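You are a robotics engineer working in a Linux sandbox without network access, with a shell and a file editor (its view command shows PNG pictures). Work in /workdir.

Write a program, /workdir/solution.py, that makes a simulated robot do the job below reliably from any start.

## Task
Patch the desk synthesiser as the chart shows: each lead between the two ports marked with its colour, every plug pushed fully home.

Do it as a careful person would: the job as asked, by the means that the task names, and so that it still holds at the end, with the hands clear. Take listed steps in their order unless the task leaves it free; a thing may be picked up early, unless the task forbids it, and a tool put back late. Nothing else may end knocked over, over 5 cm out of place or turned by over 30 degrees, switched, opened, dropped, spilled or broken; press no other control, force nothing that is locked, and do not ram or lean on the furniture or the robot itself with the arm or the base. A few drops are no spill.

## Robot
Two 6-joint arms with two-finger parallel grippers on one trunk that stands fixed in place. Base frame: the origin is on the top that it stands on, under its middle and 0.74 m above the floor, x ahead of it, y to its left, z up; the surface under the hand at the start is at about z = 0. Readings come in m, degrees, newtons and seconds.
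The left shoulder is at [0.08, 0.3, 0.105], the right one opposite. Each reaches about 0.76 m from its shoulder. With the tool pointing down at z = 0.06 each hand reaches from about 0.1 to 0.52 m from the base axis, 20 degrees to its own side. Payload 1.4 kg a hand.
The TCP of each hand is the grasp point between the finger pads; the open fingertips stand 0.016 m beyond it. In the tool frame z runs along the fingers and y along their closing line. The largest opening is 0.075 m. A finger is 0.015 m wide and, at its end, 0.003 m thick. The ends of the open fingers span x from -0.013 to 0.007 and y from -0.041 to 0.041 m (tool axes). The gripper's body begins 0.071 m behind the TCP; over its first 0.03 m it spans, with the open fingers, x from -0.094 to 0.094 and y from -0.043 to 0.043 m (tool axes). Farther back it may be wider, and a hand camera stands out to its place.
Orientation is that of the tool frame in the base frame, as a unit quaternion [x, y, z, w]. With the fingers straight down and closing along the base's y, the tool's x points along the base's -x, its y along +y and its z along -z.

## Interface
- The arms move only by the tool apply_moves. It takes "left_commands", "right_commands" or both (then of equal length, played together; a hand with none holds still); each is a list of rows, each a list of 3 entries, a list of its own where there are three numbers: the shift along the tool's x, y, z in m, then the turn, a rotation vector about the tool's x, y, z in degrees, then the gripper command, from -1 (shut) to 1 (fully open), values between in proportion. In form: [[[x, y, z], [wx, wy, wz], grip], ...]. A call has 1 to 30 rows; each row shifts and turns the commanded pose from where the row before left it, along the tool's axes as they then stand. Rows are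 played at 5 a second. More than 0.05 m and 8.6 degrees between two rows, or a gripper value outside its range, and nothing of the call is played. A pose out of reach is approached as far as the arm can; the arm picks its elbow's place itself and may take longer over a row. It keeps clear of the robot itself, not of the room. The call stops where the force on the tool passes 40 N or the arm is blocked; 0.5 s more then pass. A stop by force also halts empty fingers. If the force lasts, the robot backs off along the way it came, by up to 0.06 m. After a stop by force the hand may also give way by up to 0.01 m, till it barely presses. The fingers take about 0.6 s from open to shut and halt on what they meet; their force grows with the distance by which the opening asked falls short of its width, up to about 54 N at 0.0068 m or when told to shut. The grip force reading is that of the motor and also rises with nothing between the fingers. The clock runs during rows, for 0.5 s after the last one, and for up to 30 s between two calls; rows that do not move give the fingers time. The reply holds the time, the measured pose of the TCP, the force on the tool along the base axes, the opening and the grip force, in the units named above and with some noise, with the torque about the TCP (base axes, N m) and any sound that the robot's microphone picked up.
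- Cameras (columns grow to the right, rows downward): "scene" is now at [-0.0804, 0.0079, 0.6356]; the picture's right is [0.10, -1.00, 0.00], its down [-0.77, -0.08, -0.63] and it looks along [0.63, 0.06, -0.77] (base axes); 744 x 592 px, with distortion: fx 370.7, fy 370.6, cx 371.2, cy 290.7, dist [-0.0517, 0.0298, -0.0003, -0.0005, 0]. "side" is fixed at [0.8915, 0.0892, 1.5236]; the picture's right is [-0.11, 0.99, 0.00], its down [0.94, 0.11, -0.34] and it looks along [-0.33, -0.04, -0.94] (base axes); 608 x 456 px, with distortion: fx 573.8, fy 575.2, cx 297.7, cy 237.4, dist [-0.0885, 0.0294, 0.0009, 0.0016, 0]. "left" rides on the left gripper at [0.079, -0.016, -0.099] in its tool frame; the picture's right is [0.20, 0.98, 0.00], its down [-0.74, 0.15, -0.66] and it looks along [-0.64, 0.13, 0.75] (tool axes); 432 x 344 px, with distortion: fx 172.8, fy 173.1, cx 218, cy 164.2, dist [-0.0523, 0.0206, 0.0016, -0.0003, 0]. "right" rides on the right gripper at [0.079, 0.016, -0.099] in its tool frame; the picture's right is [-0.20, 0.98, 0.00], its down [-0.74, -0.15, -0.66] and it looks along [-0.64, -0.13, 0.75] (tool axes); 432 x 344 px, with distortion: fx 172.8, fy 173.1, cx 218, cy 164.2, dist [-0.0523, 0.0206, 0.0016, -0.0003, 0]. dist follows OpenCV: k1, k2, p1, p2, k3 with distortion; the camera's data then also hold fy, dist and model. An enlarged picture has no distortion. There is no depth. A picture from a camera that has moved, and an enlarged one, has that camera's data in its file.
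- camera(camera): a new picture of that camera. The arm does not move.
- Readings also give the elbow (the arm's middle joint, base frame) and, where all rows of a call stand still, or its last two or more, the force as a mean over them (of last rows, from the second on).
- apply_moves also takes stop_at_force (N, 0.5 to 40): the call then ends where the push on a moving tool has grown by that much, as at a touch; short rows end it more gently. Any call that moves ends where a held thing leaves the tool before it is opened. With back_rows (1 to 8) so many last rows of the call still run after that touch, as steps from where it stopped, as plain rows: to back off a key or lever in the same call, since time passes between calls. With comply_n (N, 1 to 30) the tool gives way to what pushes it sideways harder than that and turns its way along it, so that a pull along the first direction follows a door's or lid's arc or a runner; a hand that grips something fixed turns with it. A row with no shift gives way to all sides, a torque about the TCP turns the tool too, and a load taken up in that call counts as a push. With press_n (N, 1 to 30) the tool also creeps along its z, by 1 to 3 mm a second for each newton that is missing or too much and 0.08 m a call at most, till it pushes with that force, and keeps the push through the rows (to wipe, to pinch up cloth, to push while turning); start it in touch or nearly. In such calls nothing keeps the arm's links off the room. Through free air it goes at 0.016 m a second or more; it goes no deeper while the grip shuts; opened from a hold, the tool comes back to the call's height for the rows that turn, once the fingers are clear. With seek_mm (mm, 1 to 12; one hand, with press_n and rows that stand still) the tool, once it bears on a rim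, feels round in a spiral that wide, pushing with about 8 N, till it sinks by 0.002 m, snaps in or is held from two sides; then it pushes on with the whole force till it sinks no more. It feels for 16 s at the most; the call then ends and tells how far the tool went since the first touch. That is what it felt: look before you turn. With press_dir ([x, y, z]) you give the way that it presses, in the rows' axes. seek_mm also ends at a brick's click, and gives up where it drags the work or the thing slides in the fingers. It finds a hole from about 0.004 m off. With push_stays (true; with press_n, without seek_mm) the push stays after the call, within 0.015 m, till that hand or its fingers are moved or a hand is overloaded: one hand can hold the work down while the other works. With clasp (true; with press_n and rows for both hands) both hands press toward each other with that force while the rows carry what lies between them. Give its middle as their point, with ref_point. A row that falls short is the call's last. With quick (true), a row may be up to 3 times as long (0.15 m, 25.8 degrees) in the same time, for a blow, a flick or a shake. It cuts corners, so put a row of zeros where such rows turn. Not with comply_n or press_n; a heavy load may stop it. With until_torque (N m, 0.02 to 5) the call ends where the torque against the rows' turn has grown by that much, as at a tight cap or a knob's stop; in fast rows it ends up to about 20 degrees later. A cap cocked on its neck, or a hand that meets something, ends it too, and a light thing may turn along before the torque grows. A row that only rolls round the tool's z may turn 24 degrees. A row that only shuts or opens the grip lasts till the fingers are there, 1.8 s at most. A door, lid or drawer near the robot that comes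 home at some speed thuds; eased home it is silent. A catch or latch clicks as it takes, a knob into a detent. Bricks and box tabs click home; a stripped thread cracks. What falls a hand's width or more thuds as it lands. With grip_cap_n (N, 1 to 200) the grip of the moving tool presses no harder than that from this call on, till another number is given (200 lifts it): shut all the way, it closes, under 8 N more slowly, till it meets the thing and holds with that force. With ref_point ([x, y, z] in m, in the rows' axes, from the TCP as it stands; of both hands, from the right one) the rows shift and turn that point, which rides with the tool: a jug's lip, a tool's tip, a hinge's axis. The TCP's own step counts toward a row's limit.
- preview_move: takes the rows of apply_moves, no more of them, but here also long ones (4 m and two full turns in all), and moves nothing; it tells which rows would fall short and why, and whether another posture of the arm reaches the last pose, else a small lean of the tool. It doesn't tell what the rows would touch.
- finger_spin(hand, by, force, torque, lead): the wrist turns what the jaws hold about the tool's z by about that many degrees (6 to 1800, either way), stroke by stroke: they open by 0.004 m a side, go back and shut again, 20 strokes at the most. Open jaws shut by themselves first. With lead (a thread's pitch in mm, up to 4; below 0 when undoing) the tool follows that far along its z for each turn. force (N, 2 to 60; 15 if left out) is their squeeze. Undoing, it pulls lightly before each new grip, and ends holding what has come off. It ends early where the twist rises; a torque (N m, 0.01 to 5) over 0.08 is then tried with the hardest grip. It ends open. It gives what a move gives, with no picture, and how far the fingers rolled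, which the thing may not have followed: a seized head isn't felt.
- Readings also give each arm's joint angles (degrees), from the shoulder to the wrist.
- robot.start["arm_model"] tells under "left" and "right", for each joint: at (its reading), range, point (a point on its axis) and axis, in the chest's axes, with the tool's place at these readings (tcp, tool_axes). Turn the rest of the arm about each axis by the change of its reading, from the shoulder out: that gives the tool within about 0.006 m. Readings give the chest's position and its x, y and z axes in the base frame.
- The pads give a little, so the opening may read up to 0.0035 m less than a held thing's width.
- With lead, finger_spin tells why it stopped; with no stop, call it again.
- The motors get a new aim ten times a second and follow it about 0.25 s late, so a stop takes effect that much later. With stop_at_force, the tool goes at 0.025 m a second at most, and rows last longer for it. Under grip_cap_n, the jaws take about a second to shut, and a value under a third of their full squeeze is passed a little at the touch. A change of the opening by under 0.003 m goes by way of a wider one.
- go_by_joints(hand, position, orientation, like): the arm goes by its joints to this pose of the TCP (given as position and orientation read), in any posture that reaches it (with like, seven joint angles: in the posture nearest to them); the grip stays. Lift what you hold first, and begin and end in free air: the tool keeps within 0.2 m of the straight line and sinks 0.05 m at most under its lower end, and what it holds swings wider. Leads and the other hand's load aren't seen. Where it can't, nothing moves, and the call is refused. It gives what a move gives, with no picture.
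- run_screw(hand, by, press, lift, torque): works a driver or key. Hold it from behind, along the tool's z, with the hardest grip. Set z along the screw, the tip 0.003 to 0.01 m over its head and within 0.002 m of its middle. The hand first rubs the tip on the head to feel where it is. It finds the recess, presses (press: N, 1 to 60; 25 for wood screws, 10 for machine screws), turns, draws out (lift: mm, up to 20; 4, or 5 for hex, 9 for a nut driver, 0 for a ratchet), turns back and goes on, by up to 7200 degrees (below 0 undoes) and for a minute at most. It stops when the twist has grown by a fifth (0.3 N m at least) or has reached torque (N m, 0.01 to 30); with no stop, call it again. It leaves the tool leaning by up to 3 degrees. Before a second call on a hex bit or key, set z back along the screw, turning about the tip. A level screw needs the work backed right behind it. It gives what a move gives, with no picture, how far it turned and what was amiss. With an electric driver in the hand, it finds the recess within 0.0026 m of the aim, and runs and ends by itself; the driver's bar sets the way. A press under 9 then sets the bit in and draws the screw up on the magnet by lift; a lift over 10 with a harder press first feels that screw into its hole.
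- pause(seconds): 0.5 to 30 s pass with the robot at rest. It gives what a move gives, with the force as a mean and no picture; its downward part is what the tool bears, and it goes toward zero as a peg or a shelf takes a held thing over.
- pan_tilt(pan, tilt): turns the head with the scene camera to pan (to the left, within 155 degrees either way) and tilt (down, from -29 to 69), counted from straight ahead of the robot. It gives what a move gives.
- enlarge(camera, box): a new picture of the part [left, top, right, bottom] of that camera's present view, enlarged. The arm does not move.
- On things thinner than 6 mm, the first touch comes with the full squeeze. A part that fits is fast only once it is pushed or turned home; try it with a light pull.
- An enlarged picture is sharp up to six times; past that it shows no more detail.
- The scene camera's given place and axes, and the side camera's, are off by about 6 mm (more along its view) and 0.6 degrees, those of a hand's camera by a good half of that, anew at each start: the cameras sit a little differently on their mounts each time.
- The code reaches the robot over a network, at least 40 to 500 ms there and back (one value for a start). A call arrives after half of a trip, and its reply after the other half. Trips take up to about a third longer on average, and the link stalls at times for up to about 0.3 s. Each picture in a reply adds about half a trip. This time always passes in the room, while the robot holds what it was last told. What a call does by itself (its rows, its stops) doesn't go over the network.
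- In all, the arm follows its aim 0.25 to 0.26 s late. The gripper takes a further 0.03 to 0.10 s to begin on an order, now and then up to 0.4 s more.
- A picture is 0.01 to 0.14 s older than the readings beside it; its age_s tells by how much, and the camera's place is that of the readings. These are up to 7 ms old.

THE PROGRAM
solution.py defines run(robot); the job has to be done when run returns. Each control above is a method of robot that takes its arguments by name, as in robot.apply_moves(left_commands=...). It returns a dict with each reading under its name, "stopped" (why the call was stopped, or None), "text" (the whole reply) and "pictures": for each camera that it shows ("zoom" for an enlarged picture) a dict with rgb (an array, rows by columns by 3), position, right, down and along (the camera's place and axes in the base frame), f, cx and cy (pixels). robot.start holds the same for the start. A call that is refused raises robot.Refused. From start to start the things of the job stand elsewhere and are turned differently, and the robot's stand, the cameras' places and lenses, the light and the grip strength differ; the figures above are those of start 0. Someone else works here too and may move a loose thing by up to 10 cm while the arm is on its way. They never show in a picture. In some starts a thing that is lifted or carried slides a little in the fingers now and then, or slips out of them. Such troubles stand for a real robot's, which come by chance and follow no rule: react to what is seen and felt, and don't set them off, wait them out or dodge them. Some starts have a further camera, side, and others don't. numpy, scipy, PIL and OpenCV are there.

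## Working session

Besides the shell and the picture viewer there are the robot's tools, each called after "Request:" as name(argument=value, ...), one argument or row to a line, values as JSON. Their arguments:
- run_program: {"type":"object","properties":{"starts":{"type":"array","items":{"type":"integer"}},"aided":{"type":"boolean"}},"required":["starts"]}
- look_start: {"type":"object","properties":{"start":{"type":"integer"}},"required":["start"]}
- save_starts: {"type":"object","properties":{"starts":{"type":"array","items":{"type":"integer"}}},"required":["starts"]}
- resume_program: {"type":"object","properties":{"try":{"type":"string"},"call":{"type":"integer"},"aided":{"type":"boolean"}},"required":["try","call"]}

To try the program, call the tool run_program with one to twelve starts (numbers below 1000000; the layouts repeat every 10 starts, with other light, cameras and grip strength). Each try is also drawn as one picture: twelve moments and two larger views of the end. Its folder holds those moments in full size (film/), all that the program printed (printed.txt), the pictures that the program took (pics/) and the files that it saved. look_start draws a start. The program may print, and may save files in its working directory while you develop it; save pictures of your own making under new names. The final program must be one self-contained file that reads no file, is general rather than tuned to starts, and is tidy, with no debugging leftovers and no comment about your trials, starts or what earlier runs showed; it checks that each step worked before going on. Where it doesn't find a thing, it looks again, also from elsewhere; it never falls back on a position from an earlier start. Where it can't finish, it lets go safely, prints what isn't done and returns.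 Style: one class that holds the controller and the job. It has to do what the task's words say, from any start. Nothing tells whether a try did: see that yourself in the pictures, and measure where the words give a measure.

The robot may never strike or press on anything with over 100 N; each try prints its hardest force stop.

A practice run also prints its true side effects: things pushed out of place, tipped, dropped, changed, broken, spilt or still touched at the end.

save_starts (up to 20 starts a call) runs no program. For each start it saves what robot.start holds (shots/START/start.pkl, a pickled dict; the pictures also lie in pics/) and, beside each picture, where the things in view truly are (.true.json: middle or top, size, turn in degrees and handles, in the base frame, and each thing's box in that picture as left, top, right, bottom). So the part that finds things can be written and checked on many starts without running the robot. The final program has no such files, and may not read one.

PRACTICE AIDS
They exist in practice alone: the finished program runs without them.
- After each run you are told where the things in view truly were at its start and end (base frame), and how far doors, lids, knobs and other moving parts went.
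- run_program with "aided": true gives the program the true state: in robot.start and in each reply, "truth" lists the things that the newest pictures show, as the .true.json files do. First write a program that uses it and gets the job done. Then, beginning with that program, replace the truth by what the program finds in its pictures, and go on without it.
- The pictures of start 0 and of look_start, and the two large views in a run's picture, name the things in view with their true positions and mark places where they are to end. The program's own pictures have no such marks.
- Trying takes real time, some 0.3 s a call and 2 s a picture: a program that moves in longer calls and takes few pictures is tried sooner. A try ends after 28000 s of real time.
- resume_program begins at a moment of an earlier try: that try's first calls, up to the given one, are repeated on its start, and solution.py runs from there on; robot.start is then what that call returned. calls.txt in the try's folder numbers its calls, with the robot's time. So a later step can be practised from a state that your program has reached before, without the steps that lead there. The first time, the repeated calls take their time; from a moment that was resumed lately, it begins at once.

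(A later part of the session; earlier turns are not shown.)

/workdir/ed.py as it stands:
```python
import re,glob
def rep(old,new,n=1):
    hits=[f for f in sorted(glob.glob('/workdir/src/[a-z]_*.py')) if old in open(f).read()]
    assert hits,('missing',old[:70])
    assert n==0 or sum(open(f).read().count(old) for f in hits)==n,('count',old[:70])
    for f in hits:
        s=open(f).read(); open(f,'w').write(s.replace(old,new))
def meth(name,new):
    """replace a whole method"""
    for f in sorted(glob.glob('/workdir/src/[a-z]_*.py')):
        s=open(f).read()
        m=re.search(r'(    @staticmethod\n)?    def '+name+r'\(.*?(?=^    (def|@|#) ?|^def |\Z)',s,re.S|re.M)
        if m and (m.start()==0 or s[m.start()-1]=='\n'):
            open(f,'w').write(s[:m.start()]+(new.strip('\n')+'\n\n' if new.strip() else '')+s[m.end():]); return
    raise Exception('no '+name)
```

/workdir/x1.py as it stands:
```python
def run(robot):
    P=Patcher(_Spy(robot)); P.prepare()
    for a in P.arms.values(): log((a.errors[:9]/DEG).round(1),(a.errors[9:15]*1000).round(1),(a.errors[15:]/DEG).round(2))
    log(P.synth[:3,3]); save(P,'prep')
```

View /workdir/tmp/m.png

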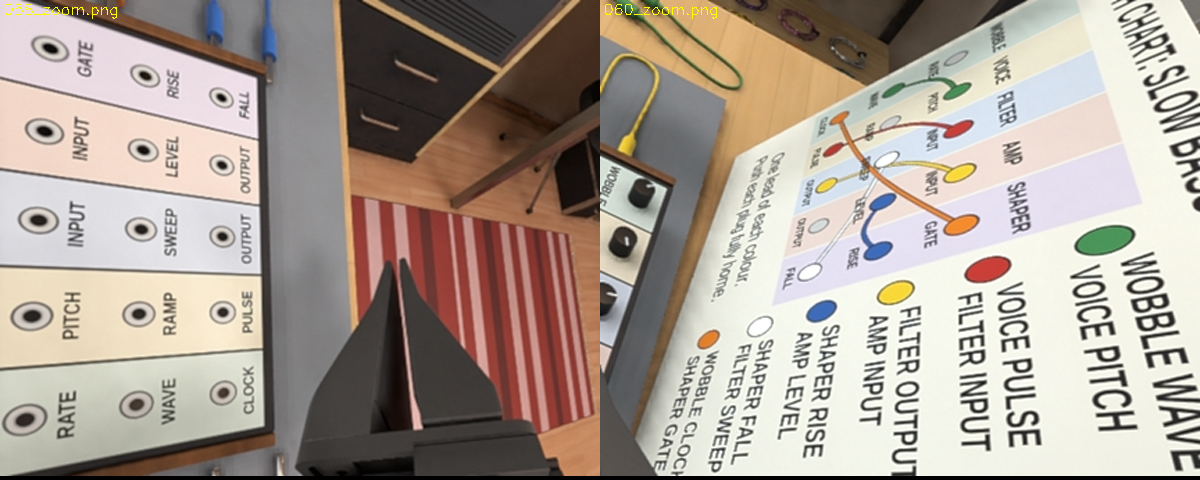

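```bash
cd /workdir && ls && wc -l src/*.py dev.py x1.py ed.py off.py && cat src/a_head.py src/b_motion.py
```

```text
base.py
cal0.py
cal1.py
dev.py
e1.py
e2.py
e3.py
e4.py
e5.py
e6.py
e7.py
ed.py
geo0.py
geo1.py
off.py
pics
plot.py
runs
shots
solution.py
src
start0
t1.py
t2.py
t3.py
t4.py
t5.py
t6.py
tmp
tools.py
vis.py
x1.py
  221 src/a_head.py
  151 src/b_motion.py
  206 src/c_vision.py
  185 src/d_plugs.py
   48 src/e_plan.py
  130 src/f_steps.py
   68 dev.py
    4 x1.py
   15 ed.py
   18 off.py
 1046 total
"""Patches the desk synthesiser as its chart shows.

The printed ports of the panel are the reference for all cameras and both arms.
A plug is taken at a slant, so that leaning the hand the other way stands it
upright; it is steered into its port by sight, pushed home and checked.
Lengths are in metres and angles in radians, unless they are marked with DEG.
"""
import contextlib
import itertools
from types import SimpleNamespace

import cv2
import numpy as np
from scipy.optimize import least_squares, linear_sum_assignment
from scipy.spatial.transform import Rotation

DEG = np.pi / 180
X, Y, Z = np.eye(3)
HANDS = {"left": 1, "right": -1}

# Arm: link lengths, the tool seen from the wrist, joint ranges and stiffness (N m).
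SHOULDER_OUT, UPPER_ARM, FOREARM, WRIST = 0.02, 0.2641, 0.2522, 0.0739
TOOL = np.array([0.044, 0, 0.1663])
JOINT_LOW = np.array([-120, -22, 8, -87, -87, -117]) * DEG
JOINT_HIGH = np.array([120, 100, 150, 87, 87, 117]) * DEG
STIFFNESS = np.array([80, 80, 80, 10, 10, 10])

# Synthesiser, in a frame at its middle port: five columns of three ports.
PANEL_Z, MAT_Z = 0.055, 0.009
PORTS = np.array([[0.048 * row, 0.058 * col, 0] for col in range(-2, 3) for row in range(-1, 2)])
KNOBS = PORTS[1::3] + [-0.104, 0, 0]

# Chart, in the plane of its sheet: a dot for each port, then the dots of the legend.
SHEET_AXES = np.array([[0.5, 0, 0.866], [0, 1, 0], [-0.866, 0, 0.5]])
SHEET_DOTS = np.array([[-0.2 + 0.0432 * row, -0.177 + 0.0522 * col, 0]
                       for col in range(5) for row in range(3)]
                      + [[-0.2525 + 0.042 * row, 0.075, 0] for row in range(6)])

# Plug: its point is the shoulder between body and shaft, its axis runs to the tip.
SHAFT, SHAFT_RADIUS, BODY, BODY_RADIUS, TAIL = 0.03, 0.0031, 0.028, 0.007, 0.038
CABLE = 0.32
PINCH = np.array([-0.002, 0, 0.0095])  # where the fingers hold the middle of a plug's body

# Lead colours: hue and its spread in degrees, and the least saturation.
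COLOURS = {"red": (3, 11, 0.42), "orange": (24, 10, 0.55), "yellow": (50, 13, 0.42),
           "green": (122, 35, 0.22), "blue": (219, 20, 0.33), "white": None}


class Setback(Exception):
    """A step did not work; the job looks again and may try it anew."""


def norm(v):
    return np.linalg.norm(v, axis=-1)


def dot(a, b):
    return (a * b).sum(-1)


def unit(v):
    return v / np.maximum(norm(v), 1e-12)[..., None]


def ramp(x, low, high):
    return np.clip((x - low) / (high - low), 0, 1)


def turn(axis, angle):
    """Rotation matrices about one axis, for any array of angles."""
    cross = np.cross(np.eye(3), axis)
    angle = np.asarray(angle)[..., None, None]
    return np.eye(3) + np.sin(angle) * cross + (1 - np.cos(angle)) * (cross @ cross)


def pose(place, axes=np.eye(3)):
    place = np.asarray(place)
    frame = np.zeros(np.broadcast_shapes(place.shape[:-1], axes.shape[:-2]) + (4, 4))
    frame[..., :3, :3], frame[..., :3, 3], frame[..., 3, 3] = axes, place, 1
    return frame


def twist(motion):
    """The pose made of a shift and a rotation vector."""
    return pose(motion[:3], Rotation.from_rotvec(motion[3:]).as_matrix())


def aimed(heading, lean):
    """Tool axes with the fingers leaning from straight down toward a heading, the camera behind them."""
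    return turn(Z, heading) @ turn(Y, np.pi - np.asarray(lean))


def shifted(frame, shift):
    return pose(frame[..., :3, 3] + shift, frame[..., :3, :3])


def out_of(frame, points):
    return points @ frame[:3, :3].T + frame[:3, 3]


def into(frame, points):
    return (points - frame[:3, 3]) @ frame[:3, :3]


def grid(*ranges):
    return np.stack(np.meshgrid(*ranges, indexing="ij"), -1)


def box_distance(points, low, high):
    beyond = np.maximum(low - points, points - high)
    return norm(np.maximum(beyond, 0)) + np.minimum(beyond.max(-1), 0)


def line_distance(points, start, end):
    along = np.clip((points - start) @ (end - start) / dot(end - start, end - start), 0, 1)
    return norm(points - start - along[..., None] * (end - start))


def project(view, points):
    local = into(view.frame, points)
    return local[..., :2] / np.maximum(local[..., 2:], 1e-3) * view.f + view.centre


def sample(view, image, points):
    """The values of an image of this view at points in the room; zero outside it."""
    pixels = project(view, points).reshape(-1, 2).astype(np.float32)
    padded = np.pad(np.clip(pixels, -9, 9999), ((0, -len(pixels) % 256), (0, 0)))
    values = cv2.remap(image, padded.reshape(-1, 256, 2), None, cv2.INTER_LINEAR)
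    return values.reshape(len(padded), -1)[:len(pixels)].reshape(points.shape[:-1] + image.shape[2:])


def in_picture(view, points):
    pixels = project(view, points)
    return ((pixels > 1) & (pixels < np.array(view.rgb.shape[1::-1]) - 2)).all(-1)


class Patcher:
    """The controller of both arms and the patching job."""

    def __init__(self, robot):
        self.robot = robot
        self.reading = robot.start
        self.random = np.random.default_rng(0)
        self.lenses = dict(robot.start["pictures"])
        self.scene_fix = np.eye(4)
        self.synth = self.chart = self.mat = None
        self.marks = []
        self.plugs = []
        self.wanted = {}
        self.arms = {}
        for hand, side in HANDS.items():
            base = np.array(robot.start["arm_model"][hand]["point"][0]) * [1, 1, 0]
            arm = SimpleNamespace(hand=hand, side=side, base=base + robot.start["chest position"],
                                  grip=1.0, held=None, errors=np.zeros(18), sightings=[])
            arm.command = self.read_pose(arm)
            arm.mount = np.linalg.inv(arm.command) @ self.camera_pose(self.lenses[hand])
            self.arms[hand] = arm

    # Kinematics

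    @staticmethod
    def chain(arm, joints):
        """The tool's pose, and a point and the axis of each joint."""
        swing, shoulder, elbow, bend, wag, roll = np.moveaxis(joints, -1, 0)
        plane = turn(Z, swing)
        points = [arm.base + 0 * plane[..., 0], arm.base + SHOULDER_OUT * plane[..., 0]]
        for length, pitch in zip((UPPER_ARM, FOREARM, WRIST), np.cumsum([shoulder, elbow, bend], 0)):
            link = plane @ turn(Y, pitch)
            points.append(points[-1] + length * link[..., 2])
        tool = link @ turn(X, -wag) @ turn(Z, roll)
        axes = [plane[..., 2]] + [plane[..., 1]] * 3 + [-link[..., 0], tool[..., 2]]
        return pose(points[-1] + tool @ TOOL, tool), np.stack(points + points[-1:], -2), np.stack(axes, -2)

    @staticmethod
    def solve(arm, tool):
        """The joint angles for tool poses; the elbow comes out straight beyond reach."""
        wrist = tool[..., :3, 3] - tool[..., :3, :3] @ TOOL - arm.base
        swing = np.arctan2(wrist[..., 1], wrist[..., 0])
        axes = turn(Z, -swing) @ tool[..., :3, :3]
        pitch = np.arctan2(axes[..., 0, 2], axes[..., 2, 2]) % (2 * np.pi)
        wag = np.arcsin(np.clip(axes[..., 1, 2], -1, 1))
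        roll = np.arctan2(axes[..., 1, 0], axes[..., 1, 1])
        out = norm(wrist[..., :2]) - SHOULDER_OUT - WRIST * np.sin(pitch)
        up = wrist[..., 2] - WRIST * np.cos(pitch)
        fold = (out ** 2 + up ** 2 - UPPER_ARM ** 2 - FOREARM ** 2) / (2 * UPPER_ARM * FOREARM)
        elbow = np.arccos(np.clip(fold, -1, 1))
        shoulder = np.arctan2(out, up) - np.arctan2(FOREARM * np.sin(elbow), UPPER_ARM + FOREARM * np.cos(elbow))
        return np.stack([swing, shoulder, elbow, pitch - shoulder - elbow, wag, roll], -1)

    def joint_errors(self, arm, joints, errors):
        """How far the joints truly are from their readings: offsets, and sag under the hand."""
        tool, points, axes = self.chain(arm, joints)
        weight = (tool @ [-0.035, 0, -0.1, 1])[..., None, :3]
        lever = dot(np.cross(weight - points, -Z), axes)
        return errors[:6] + lever * np.r_[0, errors[6:9], 0, 0]

    def true_pose(self, arm, joints, errors=None):
        errors = arm.errors if errors is None else errors
        return shifted(self.chain(arm, joints + self.joint_errors(arm, joints, errors))[0], errors[9:12])

    def joints_for(self, arm, tool):
        """The joint readings at which the tool truly has these poses."""
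        joints = self.solve(arm, shifted(tool, -arm.errors[9:12]))
        return joints - self.joint_errors(arm, joints - arm.errors[:6], arm.errors)

    def read_pose(self, arm):
        axes = Rotation.from_quat(self.reading[arm.hand + "_orientation"]).as_matrix()
        return pose(self.reading[arm.hand + "_position"], axes)

    def joints(self, arm):
        """The joints as read, less the play by which the first one trails its motor."""
        joints = self.solve(arm, self.read_pose(arm))
        joints[0] -= 0.16 * DEG * np.tanh((self.solve(arm, arm.command)[0] - joints[0]) / (0.1 * DEG))
        return joints

    def tool(self, arm):
        return self.true_pose(arm, self.joints(arm))

    def opening(self, arm):
        return self.reading[arm.hand + "_gripper_width"]

    # Motion

    def play(self, arm, path, step=0.04, swing=8 * DEG):
        """Sends the arm along straight pieces between sets of joint angles."""
        corners, poses = [self.solve(arm, arm.command), *path], [arm.command]
        for start, end in zip(corners, corners[1:]):
            probe = self.chain(arm, np.linspace(start, end, 11))[0]
            hops = np.linalg.inv(probe[:-1]) @ probe[1:]
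            need = max(norm(hops[:, :3, 3]).max() / step, Rotation.from_matrix(hops[:, :3, :3]).magnitude().max() / swing)
            poses.extend(self.chain(arm, np.linspace(start, end, int(10 * need) + 2)[1:])[0])
        hops = np.linalg.inv(poses[:-1]) @ poses[1:]
        turns = Rotation.from_matrix(hops[:, :3, :3]).as_rotvec(degrees=True)
        rows = [[hop[:3, 3].tolist(), vector.tolist(), arm.grip] for hop, vector in zip(hops, turns)]
        arm.command = poses[-1]
        for first in range(0, len(rows), 30):
            self.send(arm, rows[first:first + 30])

    def send(self, arm, rows, **options):
        self.reading = self.robot.apply_moves(**{arm.hand + "_commands": rows}, **options)
        stopped = self.reading["stopped"]
        if stopped or "out of reach" in self.reading["text"]:
            arm.command = self.read_pose(arm)
            if not stopped:
                with contextlib.suppress(self.robot.Refused):
                    self.reading = self.robot.go_by_joints(hand=arm.hand, position=self.reading[arm.hand + "_position"],
                                                           orientation=self.reading[arm.hand + "_orientation"])
            raise Setback(f"the {arm.hand} arm fell short: {stopped or 'out of reach'}")

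    def set_fingers(self, arm, opening):
        arm.grip = float(2 * opening / 0.075 - 1)
        self.send(arm, [[[0, 0, 0], [0, 0, 0], arm.grip]] * 2)

    def steer(self, arm, now, goal, give=1.0):
        """One step that moves the command by what the tool lacks, never far past where it is."""
        lack = Rotation.from_matrix(goal[:3, :3] @ now[:3, :3].T).as_rotvec()
        axes = Rotation.from_rotvec(lack).as_matrix() @ arm.command[:3, :3]
        wish = self.solve(arm, pose(arm.command[:3, 3] + goal[:3, 3] - now[:3, 3], axes))
        there, lead = self.joints_for(arm, goal), give * np.array([1.2, 1.5, 1.8, 2.5, 2.5, 2]) * DEG
        self.play(arm, [np.clip(wish, there - lead, there + lead)], 0.008, 3 * DEG)

    def settle(self, arm, goal, tolerance, tries=6):
        for _ in range(tries):
            if norm(self.tool(arm)[:3, 3] - goal[:3, 3]) < tolerance:
                break
            self.steer(arm, self.tool(arm), goal)
        return norm(self.tool(arm)[:3, 3] - goal[:3, 3])

    def glide(self, arm, goal, step=0.012):
        """Moves the tool along a straight line."""
        start = self.tool(arm)
        change = Rotation.from_matrix(start[:3, :3].T @ goal[:3, :3]).as_rotvec()
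        shares = np.linspace(0, 1, 4)[1:, None]
        poses = pose(start[:3, 3] + shares * (goal - start)[:3, 3],
                     start[:3, :3] @ Rotation.from_rotvec(shares * change).as_matrix())
        self.play(arm, np.clip(self.joints_for(arm, poses), JOINT_LOW, JOINT_HIGH), step, 4 * DEG)

    def travel(self, arm, goal):
        """Moves to a set of joint angles by a short way that keeps clear of things."""
        start = self.joints(arm)
        shares = np.linspace(0, 1, 25)
        bends = np.sin(np.pi * shares[:, None] * [1, 2, 3]) / [1, 1.5, 3]
        line = start + shares[:, None] * (goal - start)
        ends = self.clearance(arm, line[[0, -1]], self.opening(arm), arm.held)
        room = np.minimum(0.035, np.minimum(ends[0] + 0.12 * shares, ends[1] + 0.12 * shares[::-1]) - 0.002)
        best, spread = np.zeros((1, 3, 6)), np.array([5, 7, 9, 12, 12, 12]) * DEG
        for _ in range(8):
            paths = np.clip(line + bends @ best, JOINT_LOW, JOINT_HIGH)
            tools = self.true_pose(arm, paths)
            lack = np.maximum(room - self.clearance(arm, paths, self.opening(arm), arm.held), 0)
            trouble = (lack * (1 + lack / 0.01) + self.brush(arm, paths) + self.strain(arm, tools)).sum(1)
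            length = (norm(np.diff(tools[..., :3, 3], axis=1)) + 0.05 * norm(np.diff(paths, axis=1))).sum(1)
            order = np.argsort(10 * trouble + length)
            if len(best) == 1 and trouble[0] < 0.003:
                break
            keep = best[order[:4]]
            best = np.r_[keep, keep[self.random.integers(len(keep), size=36)] + self.random.normal(size=(36, 3, 6)) * spread]
            spread = spread * 0.72
        self.play(arm, paths[order[0], 2::2], *((0.02, 6 * DEG) if arm.held else ()))

    def rest(self, arm):
        """Draws the arm back to its own side, out of the head camera's way."""
        joints = np.array([0, -12, 82, 70, 0, 0]) * DEG
        if abs(self.joints(arm) - joints).max() > 4 * DEG:
            self.travel(arm, joints)

    # Keeping clear

    @staticmethod
    def hand_balls(arm, opening):
        """Balls (x, y, z, radius) that fill the fingers, the gripper and its camera."""
        balls = [(0.085, -0.017 * arm.side, -0.106, 0.02), (-0.044, 0, -0.12, 0.034), (-0.044, 0, -0.166, 0.04)]
        balls += [(x, -0.2 * x * arm.side, -0.108, 0.008) for x in (0.01, 0.03, 0.05)]
        balls += [(x, y, -0.08, 0.021) for x in (-0.075, -0.044, -0.013) for y in (-0.026, 0.026)]
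        for back in (0.002, 0.009, 0.02, 0.035, 0.055):
            radius = 0.0015 + 0.14 * back
            for x in np.linspace(0.007 - radius, 1.5 * radius - 0.006 - 1.1 * back, 2 + int(back / 0.02)):
                balls += [(x, side * (opening / 2 + radius), 0.016 - back, radius) for side in (-1, 1)]
        return np.array(balls)

    def clearance(self, arm, joints, opening, skip=None, tips=True):
        """The least gap between the hand, with what it holds, and the things on the desk."""
        tools, balls = self.true_pose(arm, joints), self.hand_balls(arm, opening)
        if arm.held and tips:
            balls = np.r_[balls, [[*arm.grasp.point + t * arm.grasp.axis, 0.005] for t in (0, 0.013, 0.026)]]
        points = (balls[:, :3] @ np.swapaxes(tools[..., :3, :3], -1, -2) + tools[..., None, :3, 3]).astype("f4")
        local = into(self.synth, points)
        gaps = np.minimum(points[..., 2], box_distance(into(self.mat, points), [-0.18, -0.405, -1], [0.163, 0.405, -0.046]))
        gaps = np.minimum(gaps, box_distance(local, [-0.128, -0.15, -1], [0.08, 0.15, 0]))
        if not tips:
            gaps = gaps + 0.008 * ramp(balls[:, 2], -0.07, -0.01)
        mirrored = np.dstack([local[..., 0], abs(local[..., 1]), local[..., 2]]).reshape(local.shape)
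        gaps = np.minimum(gaps, box_distance(mirrored, [-0.132, 0.15, -1], [0.084, 0.162, 0.004]))
        gaps = np.minimum(gaps, box_distance(mirrored, [-0.114, -1, -1], [-0.094, 0.126, 0.017]))
        if self.chart is not None:
            gaps = np.minimum(gaps, self.chart_distance(points))
        for plug in self.plugs:
            if plug is not skip and plug.point is not None and all(plug is not each.held for each in self.arms.values()):
                gaps = np.minimum(gaps, line_distance(points, plug.point + 0.023 * plug.axis,
                                                      plug.point - TAIL * plug.axis) - BODY_RADIUS)
        other = next(each for each in self.arms.values() if each is not arm)
        tool, links, _ = self.chain(other, self.joints(other))
        gaps = np.minimum(gaps, line_distance(points, links[3], tool[:3, 3]) - 0.09)
        return (gaps - balls[:, 3]).min(-1)

    def chart_distance(self, points):
        return box_distance(into(self.chart, points), [-0.305, -0.21, -0.004], [0, 0.21, 0])

    def brush(self, arm, joints):
        """How far the upper arm or the forearm would reach into the chart."""
        if self.chart is None:
            return np.zeros(joints.shape[:-1])
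        links = self.chain(arm, joints + arm.errors[:6])[1] + arm.errors[9:12]
        shares = np.linspace(0, 1, 14)[:, None]
        points = np.concatenate([links[..., i:i + 1, :] * (1 - shares) + links[..., i + 1:i + 2, :] * shares
                                 for i in (1, 2)], -2)
        radii = np.tile(0.028 + 0.06 * (shares[:, 0] - 0.45) ** 2, 2)
        return np.maximum(radii - self.chart_distance(points), 0).max(-1)

    def strain(self, arm, tools):
        """How much too high, or too far from its other end, a held plug would be."""
        if not arm.held:
            return 0
        tails = (tools @ np.append(arm.grasp.point - (TAIL + 0.015) * arm.grasp.axis, 1))[..., :3]
        mate = arm.held.mate
        excess = 0.3 * np.maximum(tails[..., 2] - 0.2, 0)
        if mate.point is not None:
            span = norm(tails - mate.point + (TAIL + 0.015) * mate.axis)
            allowed = np.maximum(CABLE - 0.08, np.maximum(span[..., :1], span[..., -1:]))
            excess = excess + np.maximum(span - allowed, 0)
        return excess
```

```bash
cd /workdir && cat src/c_vision.py
```

```text
    # Cameras

    @staticmethod
    def camera_pose(picture):
        axes = np.array([picture["right"], picture["down"], picture["along"]]).T
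        return pose(picture["position"], Rotation.from_matrix(axes).as_matrix())

    def camera_frame(self, camera):
        if camera == "scene":
            return self.scene_fix @ self.camera_pose(self.lenses["scene"])
        arm = self.arms[camera]
        return self.tool(arm) @ arm.mount @ twist(arm.errors[12:])

    def look(self, camera, targets, margin=0.02):
        """An enlarged view of one or more places, as far as the camera takes them in."""
        lens, frame = self.lenses[camera], self.camera_frame(camera)
        whole = SimpleNamespace(frame=frame, f=lens["f"], centre=[lens["cx"], lens["cy"]])
        full = np.array(lens["rgb"].shape[1::-1])
        rim = np.reshape(targets, (-1, 1, 3)) + margin * np.r_[frame[:3, :2].T, -frame[:3, :2].T]
        rim = np.clip(project(whole, rim.reshape(-1, 3)), 0, full)
        half = full / 2 * np.clip((np.ptp(rim, axis=0) / full).max(), 1 / 7, 1)
        middle = np.clip((rim.min(0) + rim.max(0)) / 2, half, full - half)
        box = np.r_[middle - half, middle + half].round().astype(int).tolist()
        picture = self.robot.enlarge(camera=camera, box=box)["pictures"]["zoom"]
        return SimpleNamespace(camera=camera, frame=frame, rgb=picture["rgb"].astype(np.float32) / 255,
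                               f=picture["f"], centre=np.array([picture["cx"], picture["cy"]]), layers={},
                               hands=[(arm, self.tool(arm), self.opening(arm)) for arm in self.arms.values()])

    # Panel and chart

    @staticmethod
    def ink(view, frame, middle, half, step):
        """A face-on map of the dark print round a point of a plane."""
        xs, ys = (np.arange(-round(h / step), round(h / step) + 1) * step for h in half)
        points = out_of(frame, grid(xs, ys, [0])[:, :, 0] + middle)
        shown = in_picture(view, points)
        grey = sample(view, view.rgb, points).mean(-1)
        paper = cv2.morphologyEx(grey, cv2.MORPH_CLOSE, np.ones((int(0.011 / step) | 1,) * 2))
        return (paper - grey) / (paper + 0.08) * shown

    @staticmethod
    def ring(step, radius, hole):
        reach = round(0.0108 / step)
        r = norm(grid(*[np.arange(-reach, reach + 1) * step] * 2))
        soft = max(0.0006, 0.8 * step)
        return (0.8 * ramp(hole - r, -soft / 2, soft / 2) + 0.6 * np.exp(-((r - radius) / soft) ** 2)).astype("f4")

    @staticmethod
    def best_shift(responses, spots, step):
        """Where a pattern of spots meets the most response, each in its map: mean and shift."""
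        total = sum(np.roll(response, -(spot[:2] / step).round().astype(int), (0, 1))
                    for response, spot in zip(responses, spots)) / len(spots)
        index = np.unravel_index(total.argmax(), total.shape)
        return total.max(), np.append((index - (np.array(total.shape) - 1) / 2) * step, 0)

    @staticmethod
    def widened(response):
        return cv2.GaussianBlur(cv2.dilate(np.maximum(response, 0) ** 2, np.ones((7, 7))), (0, 0), 1.5)

    def search_panel(self, view, guess, reach, turns):
        """The pose near the guess at which the panel's marks show best in this view."""
        ink, responses = self.ink(view, guess, 0, (reach + 0.09, reach + 0.14), 0.0008), []
        for _, pattern in self.marks:
            pattern = cv2.GaussianBlur(pattern, (3, 3), 0)[::2, ::2]
            padded = np.pad(ink, [(size // 2, (size - 1) // 2) for size in pattern.shape])
            responses.append(self.widened(cv2.matchTemplate(padded, pattern, cv2.TM_CCOEFF_NORMED)))
        spots = np.array([middle for middle, _ in self.marks])
        fits = [(*self.best_shift(responses, spots @ turn(Z, yaw).T, 0.0008), yaw) for yaw in turns]
        _, shift, yaw = max(fits, key=lambda fit: fit[0])
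        return guess @ pose(shift, turn(Z, yaw))

    def match_marks(self, view, synth, reach):
        """The panel's marks that show within reach of where they should, and their pixels."""
        step, found, pixels = 0.0004, [], []
        for middle, pattern in self.marks:
            half = (np.array(pattern.shape) // 2) * step
            if not in_picture(view, out_of(synth, middle + grid([-1, 1], [-1, 1], [0]) * [*half, 0] * 0.7)).all():
                continue
            match = cv2.matchTemplate(self.ink(view, synth, middle, half + reach, step), pattern, cv2.TM_CCOEFF_NORMED)
            i, j = np.unravel_index(match.argmax(), match.shape)
            if match[i, j] < 0.66 or not (0 < i < len(match) - 1 and 0 < j < match.shape[1] - 1):
                continue
            fine = [(a - c) / min(2 * (a - 2 * b + c), -1e-9)
                    for a, b, c in (match[i - 1:i + 2, j], match[i, j - 1:j + 2])]
            shift = (np.add((i, j), fine) - (np.array(match.shape) - 1) / 2) * step
            found.append(middle)
            pixels.append(project(view, out_of(synth, middle + [*shift, 0])))
        return np.reshape(found, (-1, 3)), np.reshape(pixels, (-1, 2))

    def register(self, view, slack=0.003):
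        """Corrects the view's pose by the marks on the panel; returns how many of them agree."""
        first, motion = view.frame, np.zeros(6)
        spread = np.repeat([slack, 3 * slack], 3)

        def misses(motion):
            view.frame = first @ twist(motion * spread)
            return np.r_[(project(view, out_of(self.synth, found)) - pixels).ravel() / 0.4, motion]

        for reach in (0.014, 0.003):
            found, pixels = self.match_marks(view, self.synth, reach)
            for loss in ("soft_l1", "cauchy"):
                motion = least_squares(misses, motion, loss=loss, f_scale=1.5, max_nfev=40).x
            agreeing = (norm(misses(motion)[:-6].reshape(-1, 2)) < 3).sum()
        if agreeing < 2:
            view.frame = first
        return agreeing

    def find_panel(self):
        """Finds the synthesiser, corrects the head camera by it and learns its lettering."""
        ahead = pose([0.43, 0, PANEL_Z])
        for pan, tilt in ((0, 55), (-20, 50), (20, 50), (0, 40)):
            self.reading = self.robot.pan_tilt(pan=pan, tilt=tilt)
            self.lenses["scene"] = self.robot.camera(camera="scene")["pictures"]["scene"]
            view = self.look("scene", ahead[:3, 3], 0.28)
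            self.marks = [(port, self.ring(0.0004, 0.0081, 0.0038)) for port in PORTS]
            self.synth = self.search_panel(view, ahead, 0.2, np.arange(-40, 41, 2) * DEG)
            view = self.look("scene", self.synth[:3, 3], 0.13)
            if self.follow_panel(view, self.synth) and self.register(view) >= 12:
                self.scene_fix = view.frame @ np.linalg.inv(self.camera_pose(self.lenses["scene"]))
                for label in np.r_[PORTS + 0.0175 * X, PORTS[::3] - 0.027 * X]:
                    self.marks.append((label, self.ink(view, self.synth, label, (0.0072, 0.018), 0.0004)))
                self.mat = self.synth
                return
        raise Setback("the synthesiser was not found")

    def follow_panel(self, view, guess):
        """Slides and turns the synthesiser's pose on the desk till it fits a head camera view."""
        found, pixels = self.match_marks(view, guess, 0.008)
        if len(found) < 5:
            return False

        def moved(slide):
            return guess @ pose([*slide[:2], 0], turn(Z, slide[2]))

        fit = least_squares(lambda slide: (project(view, out_of(moved(slide), found)) - pixels).ravel(),
                            np.zeros(3), loss="soft_l1")
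        if np.median(abs(fit.fun)) > 4:
            return False
        self.synth = moved(fit.x)
        return True

    def learn_errors(self, arm, view):
        """Refits the arm's errors to all camera poses that the panel has shown so far."""
        arm.sightings.append((self.joints(arm), view.frame))
        joints, frames = map(np.array, zip(*arm.sightings))
        spread = np.repeat([2 * DEG, 0.01, 0.002, 0.003, 0.005, 0.4 * DEG], [9, 2, 1, 2, 1, 3])
        probes = np.array([[0, 0, 0.04, 1], [0.06, 0, 0.16, 1], [-0.06, 0, 0.16, 1], [0, -0.08, 0.16, 1]]).T

        def misses(errors):
            cameras = self.true_pose(arm, joints, errors * spread) @ arm.mount @ twist((errors * spread)[12:])
            return np.r_[((cameras - frames) @ probes)[:, :3].ravel() / 0.0007, errors]

        arm.errors = least_squares(misses, arm.errors / spread, loss="soft_l1", f_scale=2).x * spread

    def read_chart(self, view):
        """Finds the chart in a view and notes the colour that it gives each port."""
        step, fits = 0.001, []
        for x, yaw in itertools.product(np.arange(0.2, 0.33, 0.012), np.arange(-12, 13, 3) * DEG):
            sheet = pose([x, 0, 0], turn(Z, yaw) @ SHEET_AXES) @ pose([-0.15, 0, 0])
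            response = self.widened(self.dot_response(view, sheet, (0.15, 0.32), step))
            score, shift = self.best_shift(itertools.repeat(response), SHEET_DOTS + 0.15 * X, step)
            fits.append((score - abs(shift[0]), sheet @ pose(shift + 0.15 * X)))
        sheet = max(fits, key=lambda fit: fit[0])[1]
        spots, scores = [], []
        for spot in SHEET_DOTS:
            response = self.dot_response(view, sheet @ pose(spot), (0.018, 0.018), step / 2)
            index = np.unravel_index(response.argmax(), response.shape)
            spots.append(spot + np.append(np.subtract(index, len(response) // 2) * step / 2, 0))
            scores.append(response.max())
        pixels = project(view, out_of(sheet, np.array(spots)))

        def standing(place):
            return pose([*place[:2], 0], turn(Z, place[2]) @ SHEET_AXES)

        fit = least_squares(lambda place: (project(view, out_of(standing(place), SHEET_DOTS)) - pixels).ravel(),
                            [*sheet[:2, 3], 0], loss="soft_l1")
        if min(scores[:15]) < 0.3 or np.median(abs(fit.fun)) > 2.5:
            return False
        patch = grid([-1, 0, 1], [-1, 0, 1], [0]).reshape(-1, 3) * 0.003
        spots = np.array(spots)[:, None] + patch
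        fill = np.median(sample(view, view.rgb, out_of(sheet, spots)), 1)
        beside = np.concatenate([spots + 0.018 * Y, spots - 0.018 * Y], 1)
        paper = np.percentile(sample(view, view.rgb, out_of(sheet, beside)).mean(-1), 70, axis=1)
        likeness = np.array([self.colour_map(fill[None], colour, 2)[0] for colour in COLOURS])
        likeness[-1] *= ramp(fill.mean(1) / paper, 0.8, 1.2)
        rows, ports = linear_sum_assignment(np.repeat(likeness[:, :15], 2, 0), maximize=True)
        if likeness[rows // 2, ports].min() < 0.1:
            return False
        self.chart = standing(fit.x)
        self.wanted = dict(zip(COLOURS, ports.reshape(-1, 2).tolist()))
        return True

    @staticmethod
    def dot_response(view, sheet, half, step):
        """A face-on map of how much each place of the sheet looks like the middle of a dot."""
        xs, ys = (np.arange(-round(h / step), round(h / step) + 1) * step for h in half)
        image = sample(view, view.rgb, out_of(sheet, grid(xs, ys, [0])[:, :, 0])).min(-1)
        down, across = np.gradient(cv2.GaussianBlur(image, (0, 0), 0.0006 / step))
        slope = (down + 1j * across) ** 2
        slope /= abs(slope) + (12 * step) ** 2
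        offsets = grid(*[np.arange(-round(0.012 / step), round(0.012 / step) + 1) * step] * 2) @ [1, 1j]
        rim = np.exp(-((abs(offsets) - 0.0085) / 0.0016) ** 2)
        rim = rim / rim.sum() * np.exp(2j * np.angle(offsets))
        return sum(cv2.matchTemplate(part(slope).astype("f4"), part(rim).astype("f4"), cv2.TM_CCORR)
                   for part in (np.real, np.imag))
```

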